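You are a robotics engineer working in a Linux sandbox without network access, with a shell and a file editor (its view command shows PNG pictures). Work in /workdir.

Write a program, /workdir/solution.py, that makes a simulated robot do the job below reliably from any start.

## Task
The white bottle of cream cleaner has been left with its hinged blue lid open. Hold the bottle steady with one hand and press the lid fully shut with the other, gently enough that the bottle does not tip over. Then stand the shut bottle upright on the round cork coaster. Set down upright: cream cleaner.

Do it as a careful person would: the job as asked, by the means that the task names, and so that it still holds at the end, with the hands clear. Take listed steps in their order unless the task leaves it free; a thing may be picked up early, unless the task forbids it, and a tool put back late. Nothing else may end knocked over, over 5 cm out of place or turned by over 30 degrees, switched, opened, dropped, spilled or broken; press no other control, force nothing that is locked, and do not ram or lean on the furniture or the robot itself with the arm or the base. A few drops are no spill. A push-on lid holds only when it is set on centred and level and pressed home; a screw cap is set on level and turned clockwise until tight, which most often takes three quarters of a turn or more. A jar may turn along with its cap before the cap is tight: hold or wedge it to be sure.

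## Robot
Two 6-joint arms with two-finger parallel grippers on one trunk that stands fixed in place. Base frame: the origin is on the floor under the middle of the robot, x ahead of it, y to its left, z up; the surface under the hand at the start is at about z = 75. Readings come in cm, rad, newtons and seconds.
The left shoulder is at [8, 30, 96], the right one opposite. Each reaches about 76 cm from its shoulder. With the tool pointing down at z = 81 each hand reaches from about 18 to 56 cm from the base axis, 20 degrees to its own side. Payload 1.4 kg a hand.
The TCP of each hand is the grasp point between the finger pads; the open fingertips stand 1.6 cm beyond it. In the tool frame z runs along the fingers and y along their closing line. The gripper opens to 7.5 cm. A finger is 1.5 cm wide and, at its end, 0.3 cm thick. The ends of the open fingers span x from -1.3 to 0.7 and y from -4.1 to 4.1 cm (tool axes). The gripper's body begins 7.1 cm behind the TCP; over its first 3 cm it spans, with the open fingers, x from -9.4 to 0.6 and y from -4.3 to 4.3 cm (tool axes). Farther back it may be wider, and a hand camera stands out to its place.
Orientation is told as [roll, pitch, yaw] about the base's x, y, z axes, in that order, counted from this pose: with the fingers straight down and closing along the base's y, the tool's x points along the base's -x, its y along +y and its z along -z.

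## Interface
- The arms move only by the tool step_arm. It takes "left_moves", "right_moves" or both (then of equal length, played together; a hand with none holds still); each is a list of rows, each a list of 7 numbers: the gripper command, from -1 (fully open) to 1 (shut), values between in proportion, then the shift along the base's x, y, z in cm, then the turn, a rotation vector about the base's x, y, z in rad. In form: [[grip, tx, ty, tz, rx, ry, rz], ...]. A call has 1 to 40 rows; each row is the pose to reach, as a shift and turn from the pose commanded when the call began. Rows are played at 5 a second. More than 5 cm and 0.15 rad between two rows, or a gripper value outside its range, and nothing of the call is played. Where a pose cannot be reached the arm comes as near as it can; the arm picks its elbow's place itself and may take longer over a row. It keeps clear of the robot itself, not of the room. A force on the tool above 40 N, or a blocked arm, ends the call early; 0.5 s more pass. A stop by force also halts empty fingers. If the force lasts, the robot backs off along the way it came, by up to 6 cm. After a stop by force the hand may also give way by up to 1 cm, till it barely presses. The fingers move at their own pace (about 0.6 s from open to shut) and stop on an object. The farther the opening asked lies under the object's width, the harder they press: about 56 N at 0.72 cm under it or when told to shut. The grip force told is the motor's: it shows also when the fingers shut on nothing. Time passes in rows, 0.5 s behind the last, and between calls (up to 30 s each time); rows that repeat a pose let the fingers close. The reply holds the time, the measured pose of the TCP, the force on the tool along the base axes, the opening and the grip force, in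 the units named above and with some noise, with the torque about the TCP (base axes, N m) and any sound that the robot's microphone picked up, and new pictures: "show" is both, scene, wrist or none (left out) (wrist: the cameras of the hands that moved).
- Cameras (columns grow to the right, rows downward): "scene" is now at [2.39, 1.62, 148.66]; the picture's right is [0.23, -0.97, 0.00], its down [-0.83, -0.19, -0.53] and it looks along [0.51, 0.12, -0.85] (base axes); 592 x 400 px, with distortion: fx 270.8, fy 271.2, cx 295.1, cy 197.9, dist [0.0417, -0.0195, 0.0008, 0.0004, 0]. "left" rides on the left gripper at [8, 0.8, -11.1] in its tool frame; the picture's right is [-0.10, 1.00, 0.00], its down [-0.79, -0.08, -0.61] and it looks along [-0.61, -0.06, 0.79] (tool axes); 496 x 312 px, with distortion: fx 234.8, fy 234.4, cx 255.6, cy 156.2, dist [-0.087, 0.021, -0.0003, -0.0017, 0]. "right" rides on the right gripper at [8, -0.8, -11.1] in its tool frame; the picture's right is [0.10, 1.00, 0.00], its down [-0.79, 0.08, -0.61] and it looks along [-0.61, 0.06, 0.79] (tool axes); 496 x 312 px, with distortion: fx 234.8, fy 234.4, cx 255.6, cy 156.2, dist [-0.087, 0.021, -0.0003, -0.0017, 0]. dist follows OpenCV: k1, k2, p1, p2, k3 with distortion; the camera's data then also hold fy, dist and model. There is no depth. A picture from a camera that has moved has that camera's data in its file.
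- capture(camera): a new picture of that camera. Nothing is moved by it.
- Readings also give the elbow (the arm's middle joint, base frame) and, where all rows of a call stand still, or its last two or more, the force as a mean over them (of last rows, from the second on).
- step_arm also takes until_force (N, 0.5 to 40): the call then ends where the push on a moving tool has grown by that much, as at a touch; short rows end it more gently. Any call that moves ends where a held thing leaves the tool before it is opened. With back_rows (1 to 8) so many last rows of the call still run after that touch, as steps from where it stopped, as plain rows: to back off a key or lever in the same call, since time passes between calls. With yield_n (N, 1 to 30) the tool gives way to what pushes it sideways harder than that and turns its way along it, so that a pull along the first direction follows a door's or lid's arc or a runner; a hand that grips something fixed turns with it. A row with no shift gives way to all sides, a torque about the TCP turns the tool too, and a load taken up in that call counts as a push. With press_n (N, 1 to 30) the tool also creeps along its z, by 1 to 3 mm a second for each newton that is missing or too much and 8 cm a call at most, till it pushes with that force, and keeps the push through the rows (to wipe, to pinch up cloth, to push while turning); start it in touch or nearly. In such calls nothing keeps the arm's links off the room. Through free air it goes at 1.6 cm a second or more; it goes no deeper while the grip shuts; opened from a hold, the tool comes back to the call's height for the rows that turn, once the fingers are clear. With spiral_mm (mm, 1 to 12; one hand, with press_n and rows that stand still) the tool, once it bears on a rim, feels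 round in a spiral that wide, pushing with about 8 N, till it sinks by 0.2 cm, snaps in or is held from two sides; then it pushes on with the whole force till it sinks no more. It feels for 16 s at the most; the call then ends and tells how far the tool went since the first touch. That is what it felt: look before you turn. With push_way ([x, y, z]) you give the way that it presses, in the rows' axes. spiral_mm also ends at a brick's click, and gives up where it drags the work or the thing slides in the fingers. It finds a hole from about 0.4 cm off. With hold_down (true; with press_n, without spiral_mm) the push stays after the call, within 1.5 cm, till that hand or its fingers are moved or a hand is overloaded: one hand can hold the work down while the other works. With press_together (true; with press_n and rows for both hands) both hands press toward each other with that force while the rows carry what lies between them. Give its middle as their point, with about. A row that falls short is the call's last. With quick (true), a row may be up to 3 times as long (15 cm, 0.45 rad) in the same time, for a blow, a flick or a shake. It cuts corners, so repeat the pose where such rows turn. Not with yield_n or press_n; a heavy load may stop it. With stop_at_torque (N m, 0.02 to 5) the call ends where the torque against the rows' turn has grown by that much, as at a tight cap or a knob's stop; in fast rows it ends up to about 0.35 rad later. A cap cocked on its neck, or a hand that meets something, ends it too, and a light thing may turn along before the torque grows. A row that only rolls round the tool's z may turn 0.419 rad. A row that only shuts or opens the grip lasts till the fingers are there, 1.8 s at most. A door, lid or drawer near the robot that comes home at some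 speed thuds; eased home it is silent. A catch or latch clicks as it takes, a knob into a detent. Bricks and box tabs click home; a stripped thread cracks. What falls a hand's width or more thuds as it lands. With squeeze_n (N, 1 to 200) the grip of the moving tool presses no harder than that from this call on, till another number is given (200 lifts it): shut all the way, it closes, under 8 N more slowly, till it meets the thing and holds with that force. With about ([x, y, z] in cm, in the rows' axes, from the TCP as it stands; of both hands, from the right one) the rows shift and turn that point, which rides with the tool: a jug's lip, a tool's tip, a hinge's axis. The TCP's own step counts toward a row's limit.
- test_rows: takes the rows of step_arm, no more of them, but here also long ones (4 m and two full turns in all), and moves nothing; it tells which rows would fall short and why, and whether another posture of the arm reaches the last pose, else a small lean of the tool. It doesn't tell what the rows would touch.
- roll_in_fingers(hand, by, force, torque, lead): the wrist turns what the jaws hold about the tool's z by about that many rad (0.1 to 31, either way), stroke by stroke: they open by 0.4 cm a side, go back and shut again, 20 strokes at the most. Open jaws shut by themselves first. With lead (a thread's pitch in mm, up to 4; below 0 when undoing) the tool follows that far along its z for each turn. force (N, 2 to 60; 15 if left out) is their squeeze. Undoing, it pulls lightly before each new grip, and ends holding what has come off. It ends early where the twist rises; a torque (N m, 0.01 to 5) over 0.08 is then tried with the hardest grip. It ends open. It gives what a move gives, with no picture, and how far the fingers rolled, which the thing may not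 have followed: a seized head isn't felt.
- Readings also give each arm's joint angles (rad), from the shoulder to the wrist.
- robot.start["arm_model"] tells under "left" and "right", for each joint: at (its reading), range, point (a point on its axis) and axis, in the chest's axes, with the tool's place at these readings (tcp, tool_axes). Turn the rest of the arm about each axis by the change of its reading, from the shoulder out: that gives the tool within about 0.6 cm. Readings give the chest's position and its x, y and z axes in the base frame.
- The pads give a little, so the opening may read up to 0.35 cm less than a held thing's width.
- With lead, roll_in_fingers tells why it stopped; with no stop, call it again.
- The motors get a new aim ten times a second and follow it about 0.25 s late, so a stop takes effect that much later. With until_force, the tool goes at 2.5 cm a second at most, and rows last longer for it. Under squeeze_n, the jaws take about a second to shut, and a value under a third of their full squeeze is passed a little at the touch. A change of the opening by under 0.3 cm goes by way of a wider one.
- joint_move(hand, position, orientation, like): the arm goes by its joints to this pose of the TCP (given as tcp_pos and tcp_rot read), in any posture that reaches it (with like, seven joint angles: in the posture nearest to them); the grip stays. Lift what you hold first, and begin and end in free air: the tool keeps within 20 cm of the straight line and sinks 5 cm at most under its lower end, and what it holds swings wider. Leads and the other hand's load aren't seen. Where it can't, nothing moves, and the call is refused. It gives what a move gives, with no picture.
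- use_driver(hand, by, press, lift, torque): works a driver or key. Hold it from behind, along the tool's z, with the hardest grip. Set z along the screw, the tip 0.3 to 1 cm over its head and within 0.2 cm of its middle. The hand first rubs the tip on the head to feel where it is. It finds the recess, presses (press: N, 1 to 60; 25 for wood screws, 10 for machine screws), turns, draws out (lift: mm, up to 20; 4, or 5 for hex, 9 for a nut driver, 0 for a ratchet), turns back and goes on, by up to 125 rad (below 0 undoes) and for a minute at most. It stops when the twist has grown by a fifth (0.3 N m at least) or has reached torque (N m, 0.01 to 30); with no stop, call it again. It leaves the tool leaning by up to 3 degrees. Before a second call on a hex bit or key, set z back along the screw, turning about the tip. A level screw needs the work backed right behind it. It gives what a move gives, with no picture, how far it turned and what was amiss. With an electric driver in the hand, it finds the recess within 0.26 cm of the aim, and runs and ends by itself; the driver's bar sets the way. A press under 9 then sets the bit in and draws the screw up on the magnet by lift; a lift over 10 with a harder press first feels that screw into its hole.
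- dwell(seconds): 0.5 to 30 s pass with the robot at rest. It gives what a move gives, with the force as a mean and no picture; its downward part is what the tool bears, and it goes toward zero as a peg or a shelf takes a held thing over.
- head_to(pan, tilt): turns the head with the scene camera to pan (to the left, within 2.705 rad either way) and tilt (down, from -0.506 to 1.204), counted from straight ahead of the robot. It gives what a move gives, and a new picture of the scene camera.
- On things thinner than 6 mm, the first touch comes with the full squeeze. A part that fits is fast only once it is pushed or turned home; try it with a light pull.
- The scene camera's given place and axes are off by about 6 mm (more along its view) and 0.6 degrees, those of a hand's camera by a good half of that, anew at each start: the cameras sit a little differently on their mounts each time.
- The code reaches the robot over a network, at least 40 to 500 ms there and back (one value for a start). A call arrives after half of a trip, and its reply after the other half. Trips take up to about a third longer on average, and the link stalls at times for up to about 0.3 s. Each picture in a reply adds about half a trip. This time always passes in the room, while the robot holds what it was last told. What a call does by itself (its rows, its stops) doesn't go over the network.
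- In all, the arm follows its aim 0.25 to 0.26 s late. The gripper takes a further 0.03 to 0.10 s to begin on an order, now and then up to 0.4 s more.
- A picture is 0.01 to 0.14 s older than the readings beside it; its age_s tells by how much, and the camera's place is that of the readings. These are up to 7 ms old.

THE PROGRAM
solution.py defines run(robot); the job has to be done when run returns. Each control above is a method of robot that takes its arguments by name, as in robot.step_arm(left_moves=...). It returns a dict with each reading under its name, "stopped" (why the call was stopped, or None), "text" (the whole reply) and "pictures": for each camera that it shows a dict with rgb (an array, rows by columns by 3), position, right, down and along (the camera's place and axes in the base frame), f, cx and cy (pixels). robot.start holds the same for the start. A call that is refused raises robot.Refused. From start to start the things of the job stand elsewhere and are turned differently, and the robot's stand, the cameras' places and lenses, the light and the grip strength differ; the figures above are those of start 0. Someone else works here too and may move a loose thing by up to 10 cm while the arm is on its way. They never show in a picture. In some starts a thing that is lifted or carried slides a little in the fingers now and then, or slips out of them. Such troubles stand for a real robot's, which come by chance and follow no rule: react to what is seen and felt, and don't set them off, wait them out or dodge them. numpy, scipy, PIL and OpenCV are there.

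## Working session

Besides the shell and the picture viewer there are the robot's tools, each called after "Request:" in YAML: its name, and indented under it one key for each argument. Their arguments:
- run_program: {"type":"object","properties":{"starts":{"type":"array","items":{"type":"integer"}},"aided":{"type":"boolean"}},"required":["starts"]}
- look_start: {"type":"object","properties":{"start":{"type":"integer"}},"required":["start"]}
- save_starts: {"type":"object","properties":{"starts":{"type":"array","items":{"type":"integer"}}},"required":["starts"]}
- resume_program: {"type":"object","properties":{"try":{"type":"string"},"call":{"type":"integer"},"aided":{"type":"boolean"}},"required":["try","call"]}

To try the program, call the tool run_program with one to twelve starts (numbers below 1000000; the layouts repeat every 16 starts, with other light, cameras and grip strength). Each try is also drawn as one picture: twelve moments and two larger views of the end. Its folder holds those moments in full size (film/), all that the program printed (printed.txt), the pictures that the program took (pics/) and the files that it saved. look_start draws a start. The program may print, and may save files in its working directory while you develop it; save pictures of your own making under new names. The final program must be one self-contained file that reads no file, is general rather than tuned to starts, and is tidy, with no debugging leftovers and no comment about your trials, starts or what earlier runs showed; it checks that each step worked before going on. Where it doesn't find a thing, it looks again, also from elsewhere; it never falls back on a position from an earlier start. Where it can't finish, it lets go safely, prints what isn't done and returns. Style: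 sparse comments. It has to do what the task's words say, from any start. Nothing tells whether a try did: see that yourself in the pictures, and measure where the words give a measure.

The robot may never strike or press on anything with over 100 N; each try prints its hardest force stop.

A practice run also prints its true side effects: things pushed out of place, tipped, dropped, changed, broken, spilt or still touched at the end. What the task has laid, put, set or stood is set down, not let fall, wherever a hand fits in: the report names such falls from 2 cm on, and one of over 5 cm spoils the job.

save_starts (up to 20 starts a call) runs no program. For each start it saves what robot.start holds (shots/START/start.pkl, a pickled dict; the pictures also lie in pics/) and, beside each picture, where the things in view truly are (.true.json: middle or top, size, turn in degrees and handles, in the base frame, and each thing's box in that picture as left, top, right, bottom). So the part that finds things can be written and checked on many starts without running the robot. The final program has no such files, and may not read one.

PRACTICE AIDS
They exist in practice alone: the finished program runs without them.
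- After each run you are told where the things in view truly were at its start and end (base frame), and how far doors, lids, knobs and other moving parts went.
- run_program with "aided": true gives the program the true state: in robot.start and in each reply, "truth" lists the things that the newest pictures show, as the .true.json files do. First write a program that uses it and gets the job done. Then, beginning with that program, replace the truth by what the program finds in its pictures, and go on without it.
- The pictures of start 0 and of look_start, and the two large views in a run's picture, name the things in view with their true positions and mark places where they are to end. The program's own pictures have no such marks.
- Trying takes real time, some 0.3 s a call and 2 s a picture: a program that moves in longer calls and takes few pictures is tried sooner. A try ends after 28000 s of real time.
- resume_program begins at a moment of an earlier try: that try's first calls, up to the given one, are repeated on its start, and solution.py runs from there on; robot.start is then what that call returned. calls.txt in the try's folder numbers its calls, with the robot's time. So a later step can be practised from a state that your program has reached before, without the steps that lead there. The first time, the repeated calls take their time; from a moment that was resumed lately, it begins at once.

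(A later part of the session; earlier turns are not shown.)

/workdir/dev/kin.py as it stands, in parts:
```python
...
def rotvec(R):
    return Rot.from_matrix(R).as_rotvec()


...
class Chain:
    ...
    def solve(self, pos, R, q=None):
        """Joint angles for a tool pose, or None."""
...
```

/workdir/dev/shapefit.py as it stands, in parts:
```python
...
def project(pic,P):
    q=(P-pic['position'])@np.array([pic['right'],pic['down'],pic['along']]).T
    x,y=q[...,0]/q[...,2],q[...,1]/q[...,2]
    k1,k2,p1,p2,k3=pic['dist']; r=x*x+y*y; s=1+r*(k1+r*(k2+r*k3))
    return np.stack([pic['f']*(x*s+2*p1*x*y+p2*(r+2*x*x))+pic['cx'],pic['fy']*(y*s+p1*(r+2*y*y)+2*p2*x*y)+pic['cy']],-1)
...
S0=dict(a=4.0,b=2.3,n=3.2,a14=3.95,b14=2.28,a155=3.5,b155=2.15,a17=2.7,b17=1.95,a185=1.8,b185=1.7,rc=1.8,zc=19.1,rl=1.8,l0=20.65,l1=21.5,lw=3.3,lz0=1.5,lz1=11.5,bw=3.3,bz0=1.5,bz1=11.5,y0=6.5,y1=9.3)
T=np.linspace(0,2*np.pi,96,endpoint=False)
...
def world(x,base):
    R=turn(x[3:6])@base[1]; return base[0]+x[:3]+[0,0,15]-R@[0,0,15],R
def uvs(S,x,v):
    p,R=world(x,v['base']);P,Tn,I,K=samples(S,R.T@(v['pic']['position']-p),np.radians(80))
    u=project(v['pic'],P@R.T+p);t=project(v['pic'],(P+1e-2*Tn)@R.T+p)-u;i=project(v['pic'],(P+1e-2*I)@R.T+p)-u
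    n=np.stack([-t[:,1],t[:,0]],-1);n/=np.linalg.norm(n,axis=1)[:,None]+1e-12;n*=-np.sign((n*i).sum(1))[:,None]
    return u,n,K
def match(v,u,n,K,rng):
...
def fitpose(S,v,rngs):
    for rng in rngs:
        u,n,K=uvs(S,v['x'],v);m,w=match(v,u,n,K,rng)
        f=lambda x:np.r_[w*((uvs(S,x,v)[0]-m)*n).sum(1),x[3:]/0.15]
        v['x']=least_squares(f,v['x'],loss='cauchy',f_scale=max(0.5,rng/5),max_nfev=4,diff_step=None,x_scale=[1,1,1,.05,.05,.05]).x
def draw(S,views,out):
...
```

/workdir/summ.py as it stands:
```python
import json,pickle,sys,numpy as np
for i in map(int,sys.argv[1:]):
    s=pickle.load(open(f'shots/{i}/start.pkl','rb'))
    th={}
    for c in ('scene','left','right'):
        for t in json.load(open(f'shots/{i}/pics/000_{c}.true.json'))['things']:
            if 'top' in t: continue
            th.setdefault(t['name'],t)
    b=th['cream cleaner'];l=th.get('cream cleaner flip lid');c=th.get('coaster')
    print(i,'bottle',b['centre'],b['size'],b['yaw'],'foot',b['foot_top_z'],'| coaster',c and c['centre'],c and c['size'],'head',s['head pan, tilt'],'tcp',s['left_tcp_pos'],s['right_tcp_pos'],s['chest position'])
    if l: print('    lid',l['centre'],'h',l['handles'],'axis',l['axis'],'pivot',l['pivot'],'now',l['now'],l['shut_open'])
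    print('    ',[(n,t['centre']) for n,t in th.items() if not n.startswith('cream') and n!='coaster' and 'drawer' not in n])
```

View /workdir/pics/s.png

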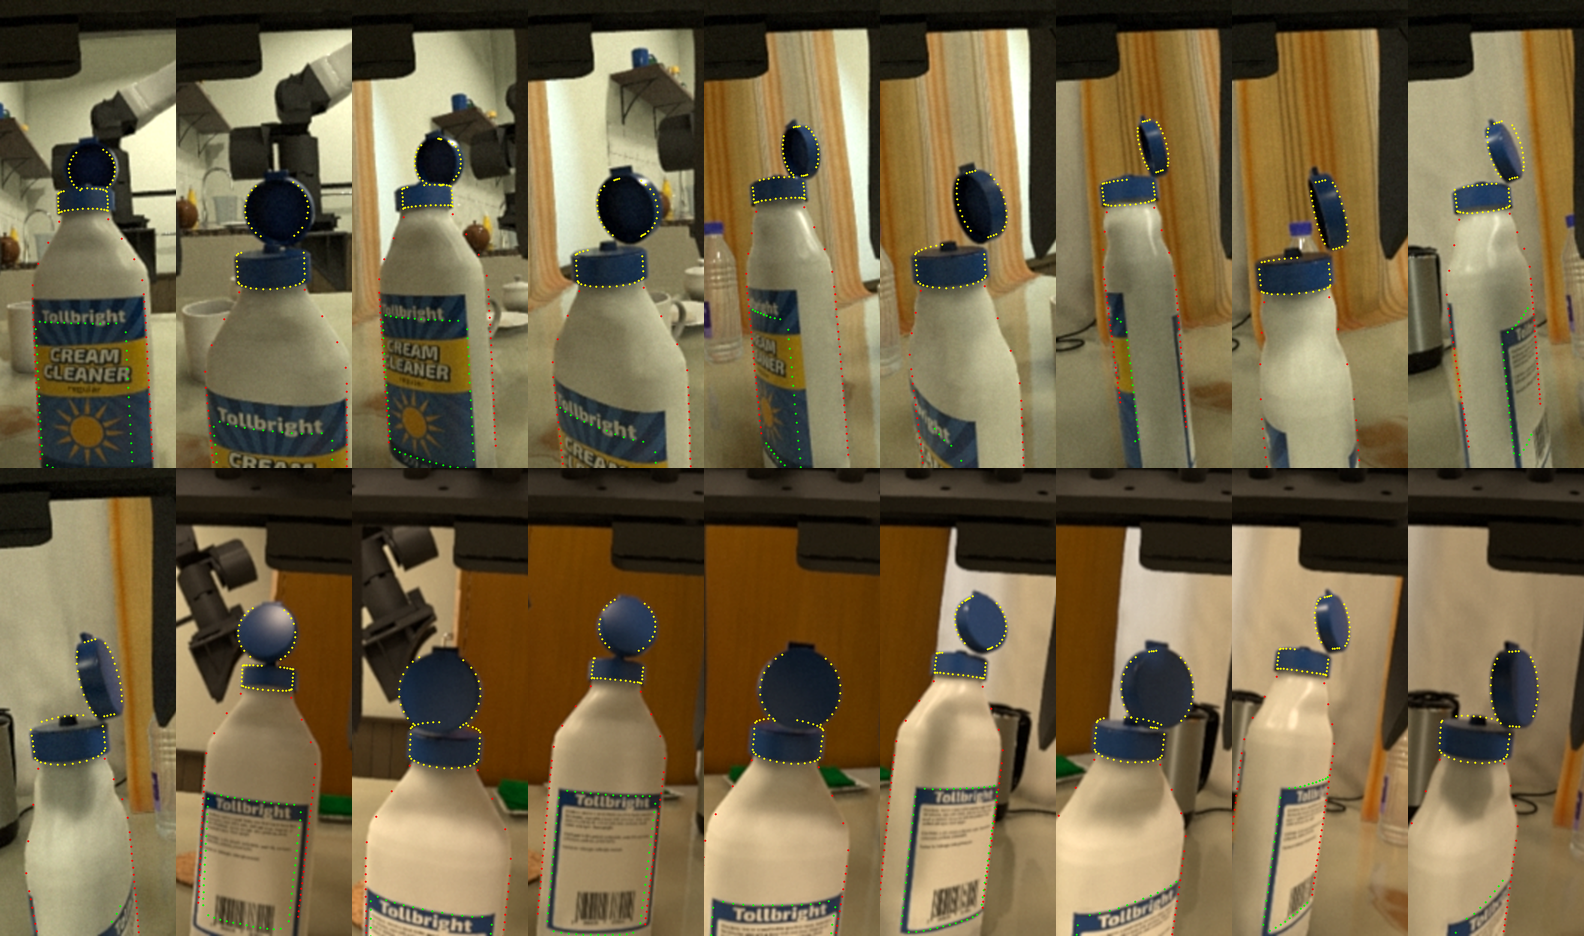

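```bash
cd /workdir; cat > dev/shapefit2.py <<'E'
import sys; sys.path.insert(0,'dev')
from shapefit import *
views=pickle.load(open('dev/views.pkl','rb'));S=dict(S0);S.update(lz1=12.7,lz0=1.2,lw=3.6,bw=3.4,bz1=11.8,bz0=1.5,rl=1.85,l1=21.6)
keys=[k for k in S if k not in('a','b','y0','y1')]
for rng in (6,5,4,3,3,2,2):
    for v in views: fitpose(S,v,(rng,))
    # Schur-style joint step
    H=np.eye(len(keys))*4;g=np.zeros(len(keys));tot=[]
    for v in views:
        u,n,K=uvs(S,v['x'],v);m,w=match(v,u,n,K,rng);r=((u-m)*n).sum(1);w=w/np.sqrt(1+(r/max(.6,rng/4))**2);tot+=list(r[w>.3])
        Jp=np.stack([((uvs(S,v['x']+e*1e-3,v)[0]-u)*n).sum(1)/1e-3 for e in np.eye(6)],1)*w[:,None]
        Js=np.stack([((uvs({**S,k:S[k]+1e-3},v['x'],v)[0]-u)*n).sum(1)/1e-3 for k in keys],1)*w[:,None]
        Jp=np.clip(Jp,-500,500);Js=np.clip(Js,-30,30)
        A=np.linalg.inv(Jp.T@Jp+np.diag([0,0,0,44,44,44]));B=Js.T@Jp
        H+=Js.T@Js-B@A@B.T;g+=Js.T@(w*r)-B@A@Jp.T@(w*r)
    d=-np.linalg.solve(H,g)
    for k,x in zip(keys,d):S[k]+=x
    print(rng,np.median(np.abs(tot)))
print({k:round(float(x),2) for k,x in S.items()})
for v in views:
    fitpose(S,v,(2,));p,R=world(v['x'],v['base']);E=v['base'][1]@R.T
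    true=lambda q:E@(np.array(q)-p)+v['base'][0]
    print(v['cam'],v['tag'],'rot err',np.degrees(rotvec(E)).round(1),'cam err',(true(v['pic']['position'])-v['pic']['position']).round(2),'tcp err',(true(v['last'][v['cam']+'_tcp_pos'])-v['last'][v['cam']+'_tcp_pos']).round(2))
draw(S,views,'pics/s.png');pickle.dump((S,views),open('dev/views2.pkl','wb'))
E
time python3 dev/shapefit2.py
```

```text
6 0.6067070513840178
5 0.49565983144121073
4 0.32588870763255884
3 0.2597689107000406
3 0.2531256154134597
2 0.22514553367897464
2 0.21852757004821988
{'a': 4.0, 'b': 2.3, 'n': 2.85, 'a14': 4.03, 'b14': 2.28, 'a155': 3.69, 'b155': 2.16, 'a17': 2.76, 'b17': 1.94, 'a185': 1.83, 'b185': 1.85, 'rc': 2.0, 'zc': 19.09, 'rl': 1.97, 'l0': 20.61, 'l1': 21.5, 'lw': 3.78, 'lz0': 2.34, 'lz1': 13.28, 'bw': 3.49, 'bz0': 3.46, 'bz1': 11.62, 'y0': 6.5, 'y1': 9.3}
left -85 11 rot err [ 3.5  2.5 -6.8] cam err [2.99 0.4  0.51] tcp err [ 1.38  0.44 -0.32]
left -85 5 rot err [ 1.   2.2 -1.5] cam err [ 0.47  0.4  -0.46] tcp err [ 0.06  0.41 -0.7 ]
left -60 11 rot err [ 0.9  1.8 -0.7] cam err [ 0.41  0.4  -0.64] tcp err [ 0.27  0.31 -1.02]
left -60 5 rot err [ 1.4  1.6 -0.5] cam err [ 0.36  0.19 -0.41] tcp err [ 0.22  0.16 -0.89]
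left -35 11 rot err [1.1 1.2 0. ] cam err [ 0.25  0.41 -0.77] tcp err [ 0.27  0.4  -1.17]
left -35 5 rot err [ 1.6  1.5 -0. ] cam err [ 0.21  0.11 -0.46] tcp err [ 0.18  0.14 -0.98]
left -13 11 rot err [ 1.9  3.4 -1. ] cam err [0.12 1.   0.22] tcp err [ 0.07  0.76 -0.68]
left -13 5 rot err [ 1.4  0.8 -0.4] cam err [ 0.43  0.19 -0.72] tcp err [ 0.39  0.14 -1.  ]
left 10 11 rot err [1.1 6.8 1.5] cam err [ 0.26 -0.16  1.96] tcp err [0.21 0.19 0.38]
left 10 5 rot err [1.7 1.3 1.4] cam err [ 0.57 -0.2  -0.55] tcp err [ 0.5   0.18 -0.81]
right 85 11 rot err [-5.8 -0.7  2.2] cam err [ 0.97 -1.52  1.98] tcp err [ 0.44 -1.51  0.58]
right 85 5 rot err [-0.4  0.7  0.8] cam err [ 0.44 -0.47 -0.41] tcp err [ 0.23 -0.48 -0.52]
right 60 11 rot err [-4.4  1.4  0.5] cam err [ 0.02 -0.7   0.97] tcp err [-0.08 -0.64 -0.12]
right 60 5 rot err [-1.2 -0.1  1.1] cam err [ 0.28 -0.74 -0.42] tcp err [ 0.06 -0.65 -0.67]
right 35 11 rot err [-2.6  0.6  2.6] cam err [ 0.43 -1.33 -0.33] tcp err [ 0.03 -0.82 -0.84]
right 35 5 rot err [-2.1  0.6  2.5] cam err [ 0.34 -0.91 -0.37] tcp err [-0.06 -0.48 -0.81]
right 10 11 rot err [-3.   0.7  2.7] cam err [ 0.2  -1.38 -0.55] tcp err [ 0.04 -0.73 -0.89]
right 10 5 rot err [-2.6  2.2  3.1] cam err [ 0.06 -1.21  0.01] tcp err [-0.18 -0.55 -0.66]
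real	0m19.879s
user	0m19.477s
sys	0m0.400s
```

View /workdir/pics/s.png

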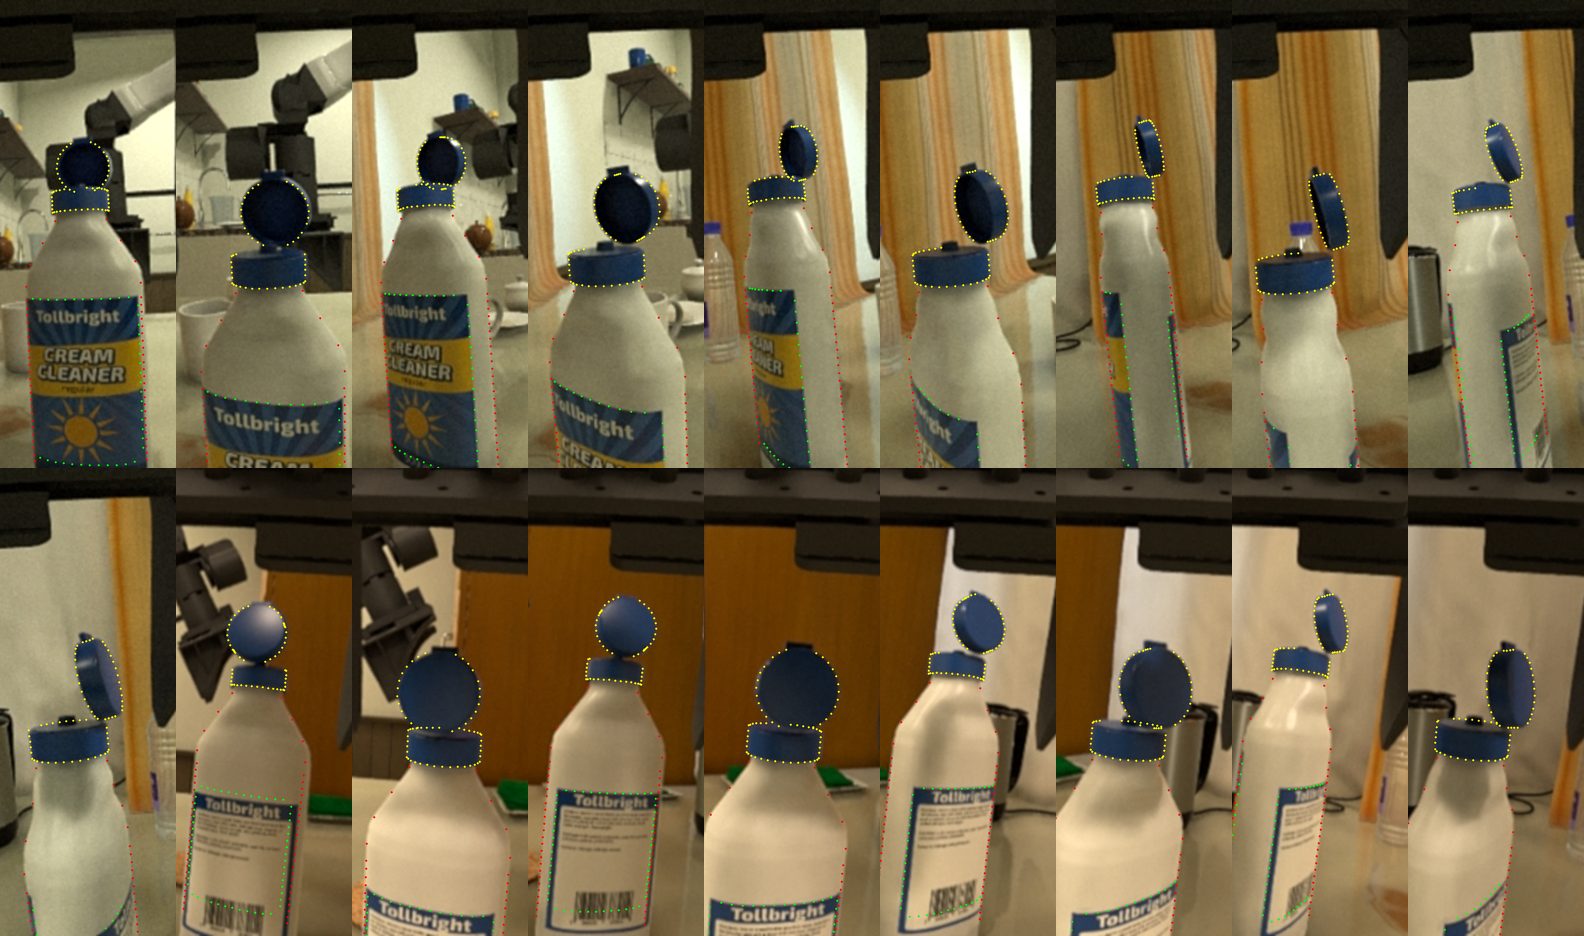

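```bash
cd /workdir; python3 - <<'E'
import re
s=open('dev/shapefit.py').read()
s=re.sub(r"S0=dict\(.*\)\n","S0=dict(a=4.0,b=2.3,n=2.9,a14=4.0,b14=2.3,a155=3.69,b155=2.16,a17=2.76,b17=1.94,a185=1.83,b185=1.85,rc=2.0,zc=19.1,rl=2.0,l0=20.6,l1=21.5,lw=3.78,lz0=1.7,lz1=13.25,bw=3.6,bz0=2.2,bz1=11.6,y0=6.5,y1=9.3)\n",s)
open('dev/shapefit.py','w').write(s)
s=open('dev/shapefit2.py').read()
s=re.sub(r";S.update\(.*\)\n","\n",s).replace("(6,5,4,3,3,2,2)","(5,4,3,3,2,2,2)")
open('dev/shapefit2.py','w').write(s)
E
python3 dev/shapefit.py; python3 dev/shapefit2.py | tail -20
```

```text
2 0.21193011849583482
{'a': 4.0, 'b': 2.3, 'n': 2.73, 'a14': 4.02, 'b14': 2.29, 'a155': 3.73, 'b155': 2.16, 'a17': 2.79, 'b17': 1.92, 'a185': 1.82, 'b185': 1.84, 'rc': 1.99, 'zc': 19.11, 'rl': 1.96, 'l0': 20.61, 'l1': 21.49, 'lw': 3.75, 'lz0': 2.0, 'lz1': 13.37, 'bw': 3.49, 'bz0': 1.98, 'bz1': 11.71, 'y0': 6.5, 'y1': 9.3}
left -85 11 rot err [ 4.4  2.5 -6.9] cam err [3.01 0.15 0.9 ] tcp err [ 1.37  0.19 -0.13]
left -85 5 rot err [ 0.1  1.6 -1.9] cam err [ 0.62  0.14 -0.79] tcp err [ 0.13  0.14 -0.82]
left -60 11 rot err [ 0.5  1.6 -0.3] cam err [ 0.37  0.03 -0.78] tcp err [ 0.32 -0.   -1.04]
left -60 5 rot err [ 1.4  1.6 -0.4] cam err [ 0.38  0.02 -0.44] tcp err [ 0.27  0.01 -0.91]
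left -35 11 rot err [ 1.5  1.6 -0.1] cam err [ 0.38  0.39 -0.5 ] tcp err [ 0.38  0.35 -1.03]
left -35 5 rot err [1.4 1.2 0.1] cam err [ 0.3   0.01 -0.6 ] tcp err [ 0.29  0.05 -1.02]
left -13 11 rot err [ 2.   3.7 -0.8] cam err [0.23 0.86 0.41] tcp err [ 0.2   0.67 -0.57]
left -13 5 rot err [ 1.5  0.9 -0.3] cam err [ 0.52  0.13 -0.68] tcp err [ 0.49  0.1  -1.  ]
left 10 11 rot err [1.4 5.1 1.2] cam err [0.4  0.02 1.21] tcp err [0.37 0.29 0.06]
left 10 5 rot err [1.7 1.1 1.5] cam err [ 0.67 -0.19 -0.62] tcp err [ 0.6   0.19 -0.83]
right 85 11 rot err [-6.1 -0.7  2.3] cam err [ 1.   -1.38  2.11] tcp err [ 0.45 -1.37  0.65]
right 85 5 rot err [-0.5  0.6  1.2] cam err [ 0.55 -0.34 -0.41] tcp err [ 0.26 -0.34 -0.52]
right 60 11 rot err [-1.9  0.5  0.9] cam err [ 0.26 -0.51 -0.08] tcp err [ 0.07 -0.4  -0.54]
right 60 5 rot err [-1.  -0.1  1.2] cam err [ 0.37 -0.67 -0.46] tcp err [ 0.11 -0.56 -0.67]
right 35 11 rot err [-2.4  0.5  2.1] cam err [ 0.47 -1.01 -0.37] tcp err [ 0.15 -0.6  -0.83]
right 35 5 rot err [-1.9  0.6  2.3] cam err [ 0.38 -0.78 -0.42] tcp err [ 0.02 -0.4  -0.82]
right 10 11 rot err [-3.1  2.1  2.9] cam err [ 0.09 -1.44  0.04] tcp err [-0.08 -0.76 -0.63]
right 10 5 rot err [-2.6  2.   3. ] cam err [ 0.17 -1.15 -0.07] tcp err [-0.06 -0.51 -0.69]
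```

Request:
save_starts:
  starts: [16,17,18,19,20,21,22,23,24,25,26,27,28,29,30,31,44,60,76,92]

```text
shots/16: start.pkl, pics/000_scene.true.json, pics/000_right.true.json, pics/000_left.true.json
shots/17: start.pkl, pics/000_scene.true.json, pics/000_right.true.json, pics/000_left.true.json
shots/18: start.pkl, pics/000_scene.true.json, pics/000_right.true.json, pics/000_left.true.json
shots/19: start.pkl, pics/000_scene.true.json, pics/000_right.true.json, pics/000_left.true.json
shots/20: start.pkl, pics/000_scene.true.json, pics/000_right.true.json, pics/000_left.true.json
shots/21: start.pkl, pics/000_scene.true.json, pics/000_right.true.json, pics/000_left.true.json
shots/22: start.pkl, pics/000_scene.true.json, pics/000_right.true.json, pics/000_left.true.json
shots/23: start.pkl, pics/000_scene.true.json, pics/000_right.true.json, pics/000_left.true.json
shots/24: start.pkl, pics/000_scene.true.json, pics/000_right.true.json, pics/000_left.true.json
shots/25: start.pkl, pics/000_scene.true.json, pics/000_right.true.json, pics/000_left.true.json
shots/26: start.pkl, pics/000_scene.true.json, pics/000_right.true.json, pics/000_left.true.json
shots/27: start.pkl, pics/000_scene.true.json, pics/000_right.true.json, pics/000_left.true.json
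shots/28: start.pkl, pics/000_scene.true.json, pics/000_right.true.json, pics/000_left.true.json
shots/29: start.pkl, pics/000_scene.true.json, pics/000_right.true.json, pics/000_left.true.json
shots/30: start.pkl, pics/000_scene.true.json, pics/000_right.true.json, pics/000_left.true.json
shots/31: start.pkl, pics/000_scene.true.json, pics/000_right.true.json, pics/000_left.true.json
shots/44: start.pkl, pics/000_scene.true.json, pics/000_right.true.json, pics/000_left.true.json
shots/60: start.pkl, pics/000_scene.true.json, pics/000_right.true.json, pics/000_left.true.json
shots/76: start.pkl, pics/000_scene.true.json, pics/000_right.true.json, pics/000_left.true.json
shots/92: start.pkl, pics/000_scene.true.json, pics/000_right.true.json, pics/000_left.true.json
```

```bash
cd /workdir; cat > dev/unwrap.py <<'E'
import sys; sys.path.insert(0,'dev')
from shapefit import *
S,views=pickle.load(open('dev/views2.pkl','rb'))
out=[]
for j,sg in((2,-1),(12,1)):
    v=views[j];p,R=world(v['x'],v['base'])
    x,z=np.meshgrid(np.arange(-4,4,.025),np.arange(14,0,-.025))
    P=np.stack([x,sg*2.3*(1-np.abs(x/4)**2.73)**(1/2.73),z],-1);u=project(v['pic'],P@R.T+p).astype('f4')
    im=cv2.remap(v['pic']['rgb'],u[...,0],u[...,1],cv2.INTER_CUBIC);im=np.clip(im*1.6,0,255).astype('u1')
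    for k in range(14): cv2.line(im,(0,k*40),(12,k*40),(255,0,0));cv2.putText(im,str(14-k),(14,k*40+4),0,.35,(255,0,0))
    for k in range(8): cv2.line(im,(k*40,545),(k*40,560),(255,0,0))
    out.append(im)
Image.fromarray(np.hstack(out)).save('pics/s.png')
E
python3 dev/unwrap.py
```

```text
(no output)
```

View /workdir/pics/s.png

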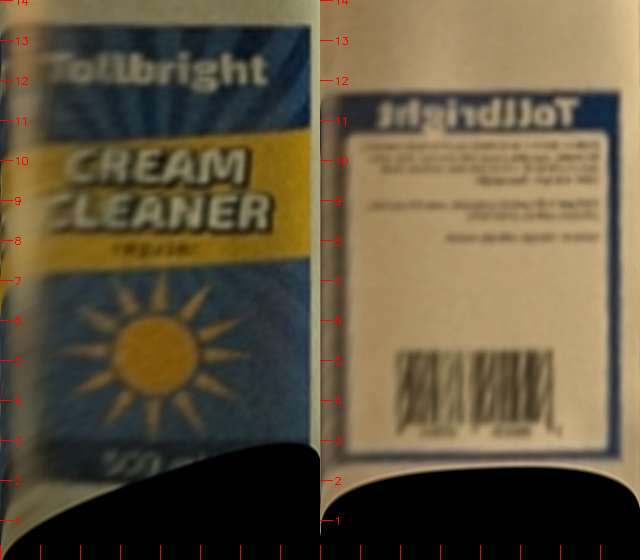

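```bash
cd /workdir; python3 summ.py 16 28 44 | grep bottle.\\[; cat > dev/colors.py <<'E'
import sys,glob; sys.path.insert(0,'dev')
from shapefit import *
rows=[]
for i in sorted(int(d.split('/')[1]) for d in glob.glob('shots/*')):
    pic=pickle.load(open(f'shots/{i}/start.pkl','rb'))['pictures']['scene']
    th={t['name']:t for t in json.load(open(f'shots/{i}/pics/000_scene.true.json'))['things'] if 'centre' in t}
    im=pic['rgb'].astype(float)
    l,t,r,b=th['cream cleaner']['box'];c=im[t:b,l:r].reshape(-1,3);k=np.log((c[:,2]+6)/(c[:,0]+6))
    cap=im[t:t+15,l:r].reshape(-1,3);cap=cap[np.argsort(np.log((cap[:,2]+6)/(cap[:,0]+6)))[-70:]].mean(0)
    white=c[np.argsort(c.sum(1))[-100:]].mean(0)
    l,t,r,b=th['coaster']['box'];x,y=(l+r)//2,(t+b)//2;cork=im[y-5:y+5,x-5:x+5].mean((0,1));tab=np.median(im[b+2:b+8,l:r].reshape(-1,3),0)
    u=project(pic,np.array(th['coaster']['centre']))
    rows.append([np.log((v[2]+6)/(v[0]+6)) for v in(cap,white,cork,tab)]+[np.log((v[0]+6)/(v[1]+6)) for v in(cap,white,cork,tab)]+[v[1] for v in(cap,white,cork,tab)]+[u[0]-(l+r)/2,u[1]-(t+b)/2])
rows=np.array(rows);np.set_printoptions(precision=2,suppress=True,linewidth=200)
print('B/R cap white cork table | R/G ... | G ...');print(rows.min(0));print(np.median(rows,0));print(rows.max(0))
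E
python3 dev/colors.py
```

```text
16 bottle [46.9, 0.9, 85.3] [8.0, 4.6, 20.5] 167.0 foot [75.0, 95.5] | coaster [42.9, 16.1, 75.3] [10.0, 10.0, 0.6] head [-0.131, 0.993] tcp [39.81, 30.11, 88.6] [39.82, -29.79, 88.44] [-0.01, 0.01, 96.0]
28 bottle [55.2, -6.3, 85.3] [8.0, 4.6, 20.5] 25.0 foot [75.0, 95.5] | coaster [69.3, 3.0, 75.3] [10.0, 10.0, 0.6] head [-0.274, 1.042] tcp [39.78, 30.17, 88.52] [39.93, -30.3, 88.49] [0.01, 0.0, 96.0]
44 bottle [55.2, -6.3, 85.3] [8.0, 4.6, 20.5] 25.0 foot [75.0, 95.5] | coaster [69.3, 3.0, 75.3] [10.0, 10.0, 0.6] head [-0.012, 0.822] tcp [39.79, 30.18, 88.6] [39.89, -30.32, 88.44] [-0.0, 0.0, 96.0]
B/R cap white cork table | R/G ... | G ...
[  0.89  -0.25  -0.91  -0.5   -0.81  -0.02   0.25   0.    28.8  142.46  59.95  59.    -7.47  -5.23]
[  1.07  -0.2   -0.84  -0.4   -0.6    0.02   0.29   0.06  43.09 163.97  84.44  90.    -0.55  -0.42]
[  1.32  -0.1   -0.73  -0.3   -0.49   0.06   0.33   0.1   66.73 207.34 119.88 122.     3.44   2.61]
```

```bash
cd /workdir; cat > dev/p0_head.py <<'E'
"""Hold the cream cleaner, press its lid shut, and stand it on the cork coaster.

Lengths are in cm, angles in rad. A hand's true pose differs from its readings, so
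each hand is steered by what its own camera sees, in the frame of its own readings.
"""
from dataclasses import dataclass, replace

import cv2
import numpy as np
from scipy.spatial.transform import Rotation as Rot

deg = np.radians
UP = np.array([0.0, 0.0, 1.0])
DOWN_POSE = np.diag([-1.0, 1.0, -1.0])
TABLE = 75.0
COASTER_RADIUS, COASTER_HEIGHT = 5.0, 0.6

# The bottle's frame: origin under its middle, x along its width, y toward the hinge.
# Body sections: height, half width, half thickness, squareness.
BODY = np.array([[0.0, 3.7, 2.0, 2.75], [0.6, 4.0, 2.3, 2.75], [14.2, 4.0, 2.3, 2.75],
                 [15.5, 3.73, 2.16, 2.5], [17.0, 2.79, 1.92, 2.25], [18.5, 1.82, 1.82, 2.0]])
CAP_RADIUS = 2.0
COLLAR, LID = (19.1, 20.5), (20.6, 21.5)
HINGE = np.array([0.0, 2.0, 20.7])
# Label patches: face (+1 is the hinge's side), half width, bottom, top, blue inside (+1) or outside.
LABELS = [(-1, 3.75, 2.0, 7.35, 1), (-1, 3.75, 10.55, 13.37, 1),
          (1, 3.49, 2.45, 11.71, 1), (1, 3.2, 2.7, 10.75, -1)]
ON_BODY, ON_LABEL, ON_COLLAR, ON_LID = range(4)


class Failed(Exception):
    """A step of the job could not be done."""


# ---------------------------------------------------------------- geometry

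def norm(v):
    return float(np.linalg.norm(v))


def unit(v):
    return v / (np.linalg.norm(v, axis=-1, keepdims=True) + 1e-12)


def turn(vector):
    return Rot.from_rotvec(vector).as_matrix()


def rotvec(R):
    return Rot.from_matrix(R).as_rotvec()


def level(angle):
    return np.stack([np.cos(angle), np.sin(angle), 0 * angle], -1)


def bearing(v):
    return float(np.arctan2(v[1], v[0]))


def wrap(angle):
    return (angle + np.pi) % (2 * np.pi) - np.pi


def tool_axes(heading, dip):
    """Fingers toward `heading` and `dip` under the level, their closing line level."""
    z = np.cos(dip) * level(heading) - np.sin(dip) * UP
    y = level(heading + np.pi / 2)
    return np.column_stack([np.cross(y, z), y, z])


E
cat > dev/p1_vision.py <<'E'
# ---------------------------------------------------------------- vision

class View:
    """A picture freed of distortion, with its camera."""

    def __init__(self, pic, on_hand):
        self.on_hand = on_hand
        self.eye = np.array(pic["position"], float)
        self.axes = np.array([pic["right"], pic["down"], pic["along"]], float)
        self.focal = np.array([pic["f"], pic.get("fy", pic["f"])])
        self.centre = np.array([pic["cx"], pic["cy"]])
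        self.size = np.array(pic["rgb"].shape[1::-1])
        K = np.array([[self.focal[0], 0, pic["cx"]], [0, self.focal[1], pic["cy"]], [0, 0, 1]])
        dist = np.array(pic.get("dist", np.zeros(5)), float)
        maps = cv2.initUndistortRectifyMap(K, dist, None, K, tuple(self.size), cv2.CV_32FC1)
        rgb = cv2.remap(pic["rgb"].astype(np.float32), *maps, cv2.INTER_CUBIC, borderMode=cv2.BORDER_REPLICATE)
        self.rgb = cv2.GaussianBlur(np.maximum(rgb, 0), (0, 0), 0.6 if on_hand else 0.4)
        r, g, b = np.log(self.rgb + 6).transpose(2, 0, 1)
        violet = np.clip((b - g) - 2.5 * np.abs(g - r) - 0.1, 0, 0.25) * 4
        self.chroma, self.red = b - r, r - g
        self.blue = np.clip((b - r + 0.15) / 0.6, 0, 1) * (1 - violet)

    def project(self, points):
        q = (points - self.eye) @ self.axes.T
        return q[..., :2] / np.maximum(q[..., 2:], 1e-3) * self.focal + self.centre

    def ray(self, pixel):
        return np.r_[(pixel - self.centre) / self.focal, 1] @ self.axes

    def at_height(self, pixel, z):
        ray = self.ray(pixel)
        return self.eye + ray * (z - self.eye[2]) / ray[2]

    def shows(self, pixels):
        # The gripper's body fills the last sixth of a hand camera's rows.
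        end = self.size * [1, 0.83 if self.on_hand else 1] - 3
        return ((pixels > 2) & (pixels < end)).all(-1)


def sample(image, pixels):
    pixels = pixels.astype(np.float32)
    return cv2.remap(image, pixels[..., 0], pixels[..., 1], cv2.INTER_LINEAR, borderMode=cv2.BORDER_REPLICATE)


@dataclass
class Bottle:
    foot: np.ndarray
    R: np.ndarray
    lid: float
    match: float = 0.0  # share of the blue outline that the picture bears out
    score: float = 0.0

    def point(self, local):
        return self.foot + np.asarray(local, float) @ self.R.T

    @property
    def yaw(self):
        return bearing(self.R[:, 0])

    @property
    def tilt(self):
        return float(np.arccos(np.clip(self.R[2, 2], -1, 1)))


def on_lid(local, lid):
    """Where points of the shut lid lie when it is open by `lid`."""
    return HINGE + (local - HINGE) @ turn([-lid, 0, 0]).T


def body_mesh():
    z = np.r_[np.arange(0.3, 14, 0.5), np.arange(14.2, 18.4, 0.4)]
    a, b, n = (np.interp(z, BODY[:, 0], BODY[:, k])[:, None] for k in (1, 2, 3))
    t = np.linspace(0, 2 * np.pi, 72, endpoint=False)
    r = (np.abs(np.cos(t)) ** n + np.abs(np.sin(t)) ** n) ** (-1 / n)
    points = np.stack([a * r * np.cos(t), b * r * np.sin(t), z[:, None] + 0 * r], -1)
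    around = np.roll(points, -1, 1) - np.roll(points, 1, 1)
    return points, unit(np.cross(around, np.gradient(points, axis=0))), unit(around)


def label_edges():
    """Points on the labels' borders, with tangent, direction out of the blue and surface normal."""
    _, a, b, n = BODY[1]
    edges = []
    for face, w, low, high, blue in LABELS:
        def surface(x, z):
            x, z = np.broadcast_arrays(x, z)
            return np.stack([x, face * b * (1 - np.abs(x / a) ** n) ** (1 / n), z], -1)
        across = np.arange(-w + 0.25, w, 0.5)
        upward = np.arange(low + 0.25, high, 0.5)
        for x, z, dx, dz in ((across, low, 0, -1), (across, high, 0, 1), (w, upward, 1, 0), (-w, upward, -1, 0)):
            p = surface(x, z)
            out = unit(surface(x + dx * 0.01, z + dz * 0.01) - p)
            along = unit(surface(x + dz * 0.01, z + dx * 0.01) - p)
            normal = unit(np.cross(along, out))
            edges.append(np.stack([p, along, blue * out, normal * np.sign(normal[:, 1:2]) * face]))
    return np.concatenate(edges, 1)


MESH, LABEL_EDGES = body_mesh(), label_edges()
RIM = level(np.linspace(0, 2 * np.pi, 32, endpoint=False))


def disc_outline(eye, low, high):
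    """Outline of the collar or the shut lid: points, tangents, outward directions."""
    middle = UP * (low + high) / 2
    front = RIM @ eye > CAP_RADIUS
    parts = []
    for z, side in ((low, -1), (high, 1)):
        rim = RIM[front != ((eye[2] - z) * side > 0)]
        points = CAP_RADIUS * rim + z * UP
        parts.append((points, np.cross(UP, rim), points - middle))
    if norm(eye[:2]) > 0.5 * norm(eye - middle):
        for side in (-1, 1):
            out = np.tile(level(bearing(eye) + side * np.arccos(CAP_RADIUS / norm(eye[:2]))), (3, 1))
            parts.append((CAP_RADIUS * out + np.linspace(low, high, 5)[1:-1, None] * UP, 0 * out + UP, out))
    return [np.concatenate(column) for column in zip(*parts)]


def covered(pixels, outline_pixels):
    hull = cv2.convexHull(outline_pixels.astype(np.float32))[:, 0]
    side = np.roll(hull, -1, 0) - hull
    inward = unit(np.column_stack([-side[:, 1], side[:, 0]]))
    return (((pixels[:, None] - hull) * inward).sum(-1) > -1.0).all(1)


def outline(view, bottle):
    """The bottle's visible edges: points, their pixels, outward normals in the picture, parts."""
    eye = bottle.R.T @ (view.eye - bottle.foot)
    points, normals, around = MESH
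    facing = (normals * (eye - points)).sum(-1)
    row, col = np.nonzero(facing * np.roll(facing, -1, 1) < 0)
    nxt = (col + 1) % facing.shape[1]
    share = (facing[row, col] / (facing[row, col] - facing[row, nxt]))[:, None]
    p, n = (m[row, col] * (1 - share) + m[row, nxt] * share for m in (points, normals))
    foot = (facing[0] > 0.2 * norm(eye)).nonzero()[0][::3]
    body = [np.r_[p, points[0, foot] * [1, 1, 0.5]], np.r_[np.cross(n, eye - p), around[0, foot]], np.r_[n, 0 * points[0, foot] - UP]]
    seen = (LABEL_EDGES[3] * unit(eye - LABEL_EDGES[0])).sum(-1) > 0.25
    swing = turn([-bottle.lid, 0, 0])
    p, along, out = disc_outline(on_lid(eye, -bottle.lid), *LID)
    parts = [body, LABEL_EDGES[:3, seen], disc_outline(eye, *COLLAR),
             [on_lid(p, bottle.lid), along @ swing.T, out @ swing.T]]
    part = np.concatenate([np.full(len(edges[0]), k) for k, edges in enumerate(parts)])
    p, along, out = (np.concatenate(column) for column in zip(*parts))
    plane = np.cross(along, p - eye)
    plane *= np.sign((plane * out).sum(-1, keepdims=True))
    p = bottle.point(p)
    pixels = view.project(p)
    keep = view.shows(pixels)
    for cover in (ON_COLLAR, ON_LID):
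        keep &= (part == cover) | ~covered(pixels, pixels[part == cover])
    normal = unit((plane @ bottle.R.T @ view.axes.T)[:, :2])
    return p[keep], pixels[keep], normal[keep], part[keep]


def find_edges(view, pixels, normal, part, reach):
    """How far along its normal each edge truly lies, and how clearly it shows."""
    steps = np.arange(-reach - 2, reach + 2.01, 0.5)
    lines = pixels[:, None] + normal[:, None] * steps[:, None]
    colour, blue = sample(view.rgb, lines), sample(view.blue, lines)
    slope = np.linalg.norm(colour[:, 5:-3] - colour[:, 3:-5], axis=2)
    inside, outside = blue[:, 1:-7], blue[:, 7:-1]
    kind = np.where(part[:, None] == ON_BODY, 0.5 * (outside < 0.3), np.clip(2.5 * (inside - outside), 0, 1))
    strength = np.sqrt(slope) * kind * np.exp(-0.5 * (steps[4:-4] / reach) ** 2)
    rows, last = np.arange(len(part)), slope.shape[1] - 2
    best = np.clip(strength.argmax(1), 1, last)
    for _ in range(2):
        here = slope[rows, best]
        best = np.clip(best + (slope[rows, best + 1] > here) - (slope[rows, best - 1] > here), 1, last)
    a, b, c = (slope[rows, best + k] for k in (-1, 0, 1))
    offset = steps[4:-4][best] + 0.5 * np.clip(0.5 * (a - c) / np.minimum(a - 2 * b + c, -1e-6), -1, 1)
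    return offset, np.clip(strength.max(1) / 3, 0, 1)


def refine(view, bottle, reaches, base=TABLE, loose=1.0):
    """Fit pose and lid angle to the picture's edges, for a bottle about upright at height `base`."""
    tilt_spread = loose * (deg(3.5) if view.on_hand else deg(0.5))
    height_spread = loose * (0.4 if view.on_hand else 0.3)
    for reach in reaches:
        p, pixels, normal, part = outline(view, bottle)
        if (part != ON_BODY).sum() < 12:
            return replace(bottle, match=0.0, score=-1.0)
        offset, weight = find_edges(view, pixels, normal, part, reach)
        depth = (p - view.eye) @ view.axes[2]
        slant = ((pixels - view.centre) * normal).sum(1, keepdims=True)
        pull = np.c_[normal * view.focal, -slant] @ view.axes / depth[:, None]
        pivot, up = bottle.point(15 * UP), bottle.R[:, 2]
        swing = np.cross(-bottle.R[:, 0], p - bottle.point(HINGE)) * (part == ON_LID)[:, None]
        J = np.c_[pull, np.cross(p - pivot, pull), (swing * pull).sum(1)]
        prior = np.array([np.r_[0, 0, 0, np.cross(up, [1, 0, 0]), 0] / tilt_spread,
                          np.r_[0, 0, 0, np.cross(up, [0, 1, 0]), 0] / tilt_spread,
                          np.r_[-up, np.cross(up, view.eye - pivot), 0] / height_spread])
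        miss = -np.r_[up[:2] / tilt_spread, ((view.eye - bottle.foot) @ up - view.eye[2] + base) / height_spread]
        damping = np.diag(np.array([0.5, 0.5, 0.5, 5, 5, 5, 5]) ** 2)
        step, scale = np.zeros(7), max(0.6, reach / 4)
        for k in range(4):
            w = 0.6 * weight ** 2 / (1 + ((offset - J @ step) / (scale * (2 if k == 0 else 1))) ** 2)
            step = np.linalg.solve((J.T * w) @ J + prior.T @ prior + damping, J.T @ (w * offset) + prior.T @ miss)
        R = turn(step[3:6]) @ bottle.R
        bottle = Bottle(pivot + step[:3] - 15 * R[:, 2], R, float(np.clip(bottle.lid + step[6], -0.1, 2.7)))
    support = weight * np.exp(-0.5 * ((offset - J @ step) / 0.8) ** 2)
    return replace(bottle, match=float(support[part != ON_BODY].mean()), score=float((support - 0.3).sum()))


def slide(view, bottle, reach, stride):
    """Shift the bottle across the view to where its blue edges fit best."""
    _, pixels, normal, part = outline(view, bottle)
    blue = part != ON_BODY
    if blue.sum() < 12:
        return replace(bottle, score=-np.inf)
    grid = np.arange(-reach, reach + 0.01, stride)
    shifts = np.stack(np.meshgrid(grid, grid), -1).reshape(-1, 2)
    at, out = pixels[blue] + shifts[:, None], normal[blue] * (stride + 0.5)
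    contrast = np.clip(sample(view.blue, at - out) - sample(view.blue, at + out), -0.3, 0.7)
    scores = (contrast - 0.2) @ np.where(part[blue] == ON_LABEL, 0.5, 1.0)
    depth = (bottle.point(19 * UP) - view.eye) @ view.axes[2]
    shift = shifts[scores.argmax()] / view.focal * depth @ view.axes[:2]
    return replace(bottle, foot=bottle.foot + shift, score=float(scores.max()))


def best_of(bottles, count):
    return sorted(bottles, key=lambda b: -b.score)[:count]


def find_bottle(view):
    """Search a picture of the scene camera for the bottle standing on the table."""
    mask = ((view.chroma > 0.35) & (view.blue > 0.6)).astype(np.uint8)
    _, _, stats, centres = cv2.connectedComponentsWithStats(cv2.dilate(mask, np.ones((3, 3), np.uint8)))
    found = []
    for area, centre in zip(stats[1:, 4], centres[1:]):
        cap = view.at_height(centre, TABLE + LID[1])
        scale = view.focal[0] / norm(cap - view.eye)
        if view.ray(centre)[2] > -0.2 or not (10 < cap[0] and norm(cap[:2]) < 90 and 6 < area / scale ** 2 < 60):
            continue
        foot = np.r_[cap[:2], TABLE]
        guesses = [slide(view, Bottle(foot, turn(yaw * UP), lid), 9, 1.0)
                   for yaw in deg(np.arange(0, 360, 20)) for lid in deg([0, 45, 85, 130])]
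        for guess in best_of(guesses, 8):
            cap = view.at_height(view.project(guess.point(19 * UP)), TABLE + 19)
            found.append(refine(view, replace(guess, foot=cap - 19 * UP), (3, 3, 2, 2, 2, 2)))
    found = [b for b in found if b.match > 0.35]
    return best_of(found, 1)[0] if found else None


def track_bottle(view, expected, reach, base=TABLE, loose=1.0):
    """Find the bottle in a hand's picture, up to `reach` pixels from where it is expected."""
    pivot = expected.point(19 * UP)
    sight = unit(pivot - view.eye)
    guesses = []
    for roll in deg([-4, 0, 4]):
        for yaw in deg([-10, 0, 10]):
            for farther in (-1.5, 0, 1.5):
                R = turn(roll * sight) @ expected.R @ turn(yaw * UP)
                guesses.append(slide(view, Bottle(pivot + farther * sight - 19 * R[:, 2], R, expected.lid), reach, 2.0))
    fits = [refine(view, b, (6, 5, 4, 3, 3, 2, 2), base, loose) for b in best_of(guesses, 4) + [expected]]
    best = best_of(fits, 1)[0]
    return best if best.match > 0.35 else None


E
cat > dev/t_scene.py <<'E'
import sys,glob,json,pickle,time
exec(open('dev/p0_head.py').read()+open('dev/p1_vision.py').read())
for i in sorted(int(d.split('/')[1]) for d in glob.glob('shots/*')):
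    pic=pickle.load(open(f'shots/{i}/start.pkl','rb'))['pictures']['scene']
    th={t['name']:t for t in json.load(open(f'shots/{i}/pics/000_scene.true.json'))['things'] if 'centre' in t}
    t=time.time();b=find_bottle(View(pic,False));c=th['cream cleaner']
    if b is None: print(i,'NONE');continue
    print(i,(b.point([0,0,10.3])-c['centre']).round(1),'yaw %.0f lid %.0f tilt %.1f m %.2f s %.0f t %.1f'%(np.degrees(wrap(b.yaw-deg(c['yaw']))),np.degrees(b.lid),np.degrees(b.tilt),b.match,b.score,time.time()-t))
E
python3 dev/t_scene.py
```

```text
0 [-1.2 -0.9 -0.3] yaw 2 lid 78 tilt 0.4 m 0.45 s 50 t 0.7
1 [ 1.2 -0.7 -0.3] yaw 1 lid 79 tilt 0.3 m 0.70 s 71 t 0.3
2 [-0.3 -1.  -0.2] yaw -1 lid 80 tilt 0.4 m 0.75 s 84 t 0.7
3 [ 0.8  0.2 -0.2] yaw 0 lid 77 tilt 0.3 m 0.87 s 116 t 0.3
4 NONE
5 [-1.   0.1 -0.5] yaw -0 lid 79 tilt 0.3 m 0.51 s 74 t 0.3
6 [ 0.7  0.6 -0.3] yaw 1 lid 79 tilt 0.3 m 0.43 s 61 t 0.8
7 [ 0.3 -0.3 -0.1] yaw -0 lid 80 tilt 0.3 m 0.47 s 59 t 0.8
8 [-1.  -0.7 -0.1] yaw 123 lid -1 tilt 0.1 m 0.35 s 20 t 0.8
9 [-0.6  0.3 -0.4] yaw -3 lid 78 tilt 0.4 m 0.39 s 50 t 0.4
10 [ 1.2 -1.   0.4] yaw -1 lid -0 tilt 0.3 m 0.61 s 91 t 0.4
11 [-0.5  0.2 -0. ] yaw -2 lid 80 tilt 0.3 m 0.85 s 98 t 0.8
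12 [ 0.8 -0.7 -0.4] yaw 0 lid 78 tilt 0.3 m 0.40 s 59 t 0.4
13 [ 1.  -0.6 -0.1] yaw -1 lid 78 tilt 0.2 m 0.68 s 87 t 0.8
14 [-0.1 -0.9 -0.2] yaw 0 lid 80 tilt 0.1 m 0.60 s 66 t 0.4
15 [ 0.7 -0.3 -0.2] yaw -1 lid 80 tilt 0.1 m 0.90 s 92 t 0.8
16 [ 0.8  0.6 -0.1] yaw 2 lid 80 tilt 0.0 m 0.46 s 55 t 1.1
17 [ 0.7 -1.8 -0.1] yaw 1 lid 80 tilt 0.2 m 0.84 s 77 t 0.4
18 [ 1.1 -0.9  0. ] yaw -1 lid 82 tilt 0.2 m 0.72 s 81 t 0.8
19 [-0.7 -0.2 -0.3] yaw 1 lid 78 tilt 0.3 m 0.92 s 121 t 0.4
20 NONE
21 NONE
22 [ 0.   0.3 -0.1] yaw -0 lid 77 tilt 0.3 m 0.44 s 62 t 1.2
23 [ 0.4  0.9 -0.3] yaw 0 lid 78 tilt 0.6 m 0.64 s 72 t 1.2
24 NONE
25 [ 1.3 -0.7 -0.2] yaw -1 lid 80 tilt 0.2 m 0.41 s 54 t 0.4
26 [-0.5  0.3  0.1] yaw -180 lid -6 tilt 0.2 m 0.40 s 57 t 0.4
27 [ 0.4 -1.4 -0.2] yaw -1 lid 80 tilt 0.3 m 0.91 s 101 t 0.8
28 [ 0.2  0.2 -0.5] yaw 0 lid 79 tilt 0.3 m 0.65 s 96 t 0.4
29 [ 0.6  1.  -0.5] yaw 0 lid 78 tilt 0.3 m 0.66 s 82 t 0.8
30 [-0.9  0.2 -0.3] yaw 0 lid 79 tilt 0.2 m 0.61 s 67 t 0.4
31 [ 0.3 -0.3 -0.3] yaw -0 lid 80 tilt 0.3 m 0.89 s 88 t 0.4
44 [-0.6  0.7 -0.3] yaw -0 lid 77 tilt 0.4 m 0.38 s 55 t 0.4
60 [ 0.2  0.2 -0.1] yaw 1 lid 76 tilt 0.3 m 0.40 s 57 t 0.4
76 [-0.8 -0.4 -0.1] yaw -57 lid 77 tilt 0.5 m 0.35 s 31 t 0.4
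92 [ 0.8  1.  -0.2] yaw 1 lid 77 tilt 0.3 m 0.61 s 85 t 0.4
```

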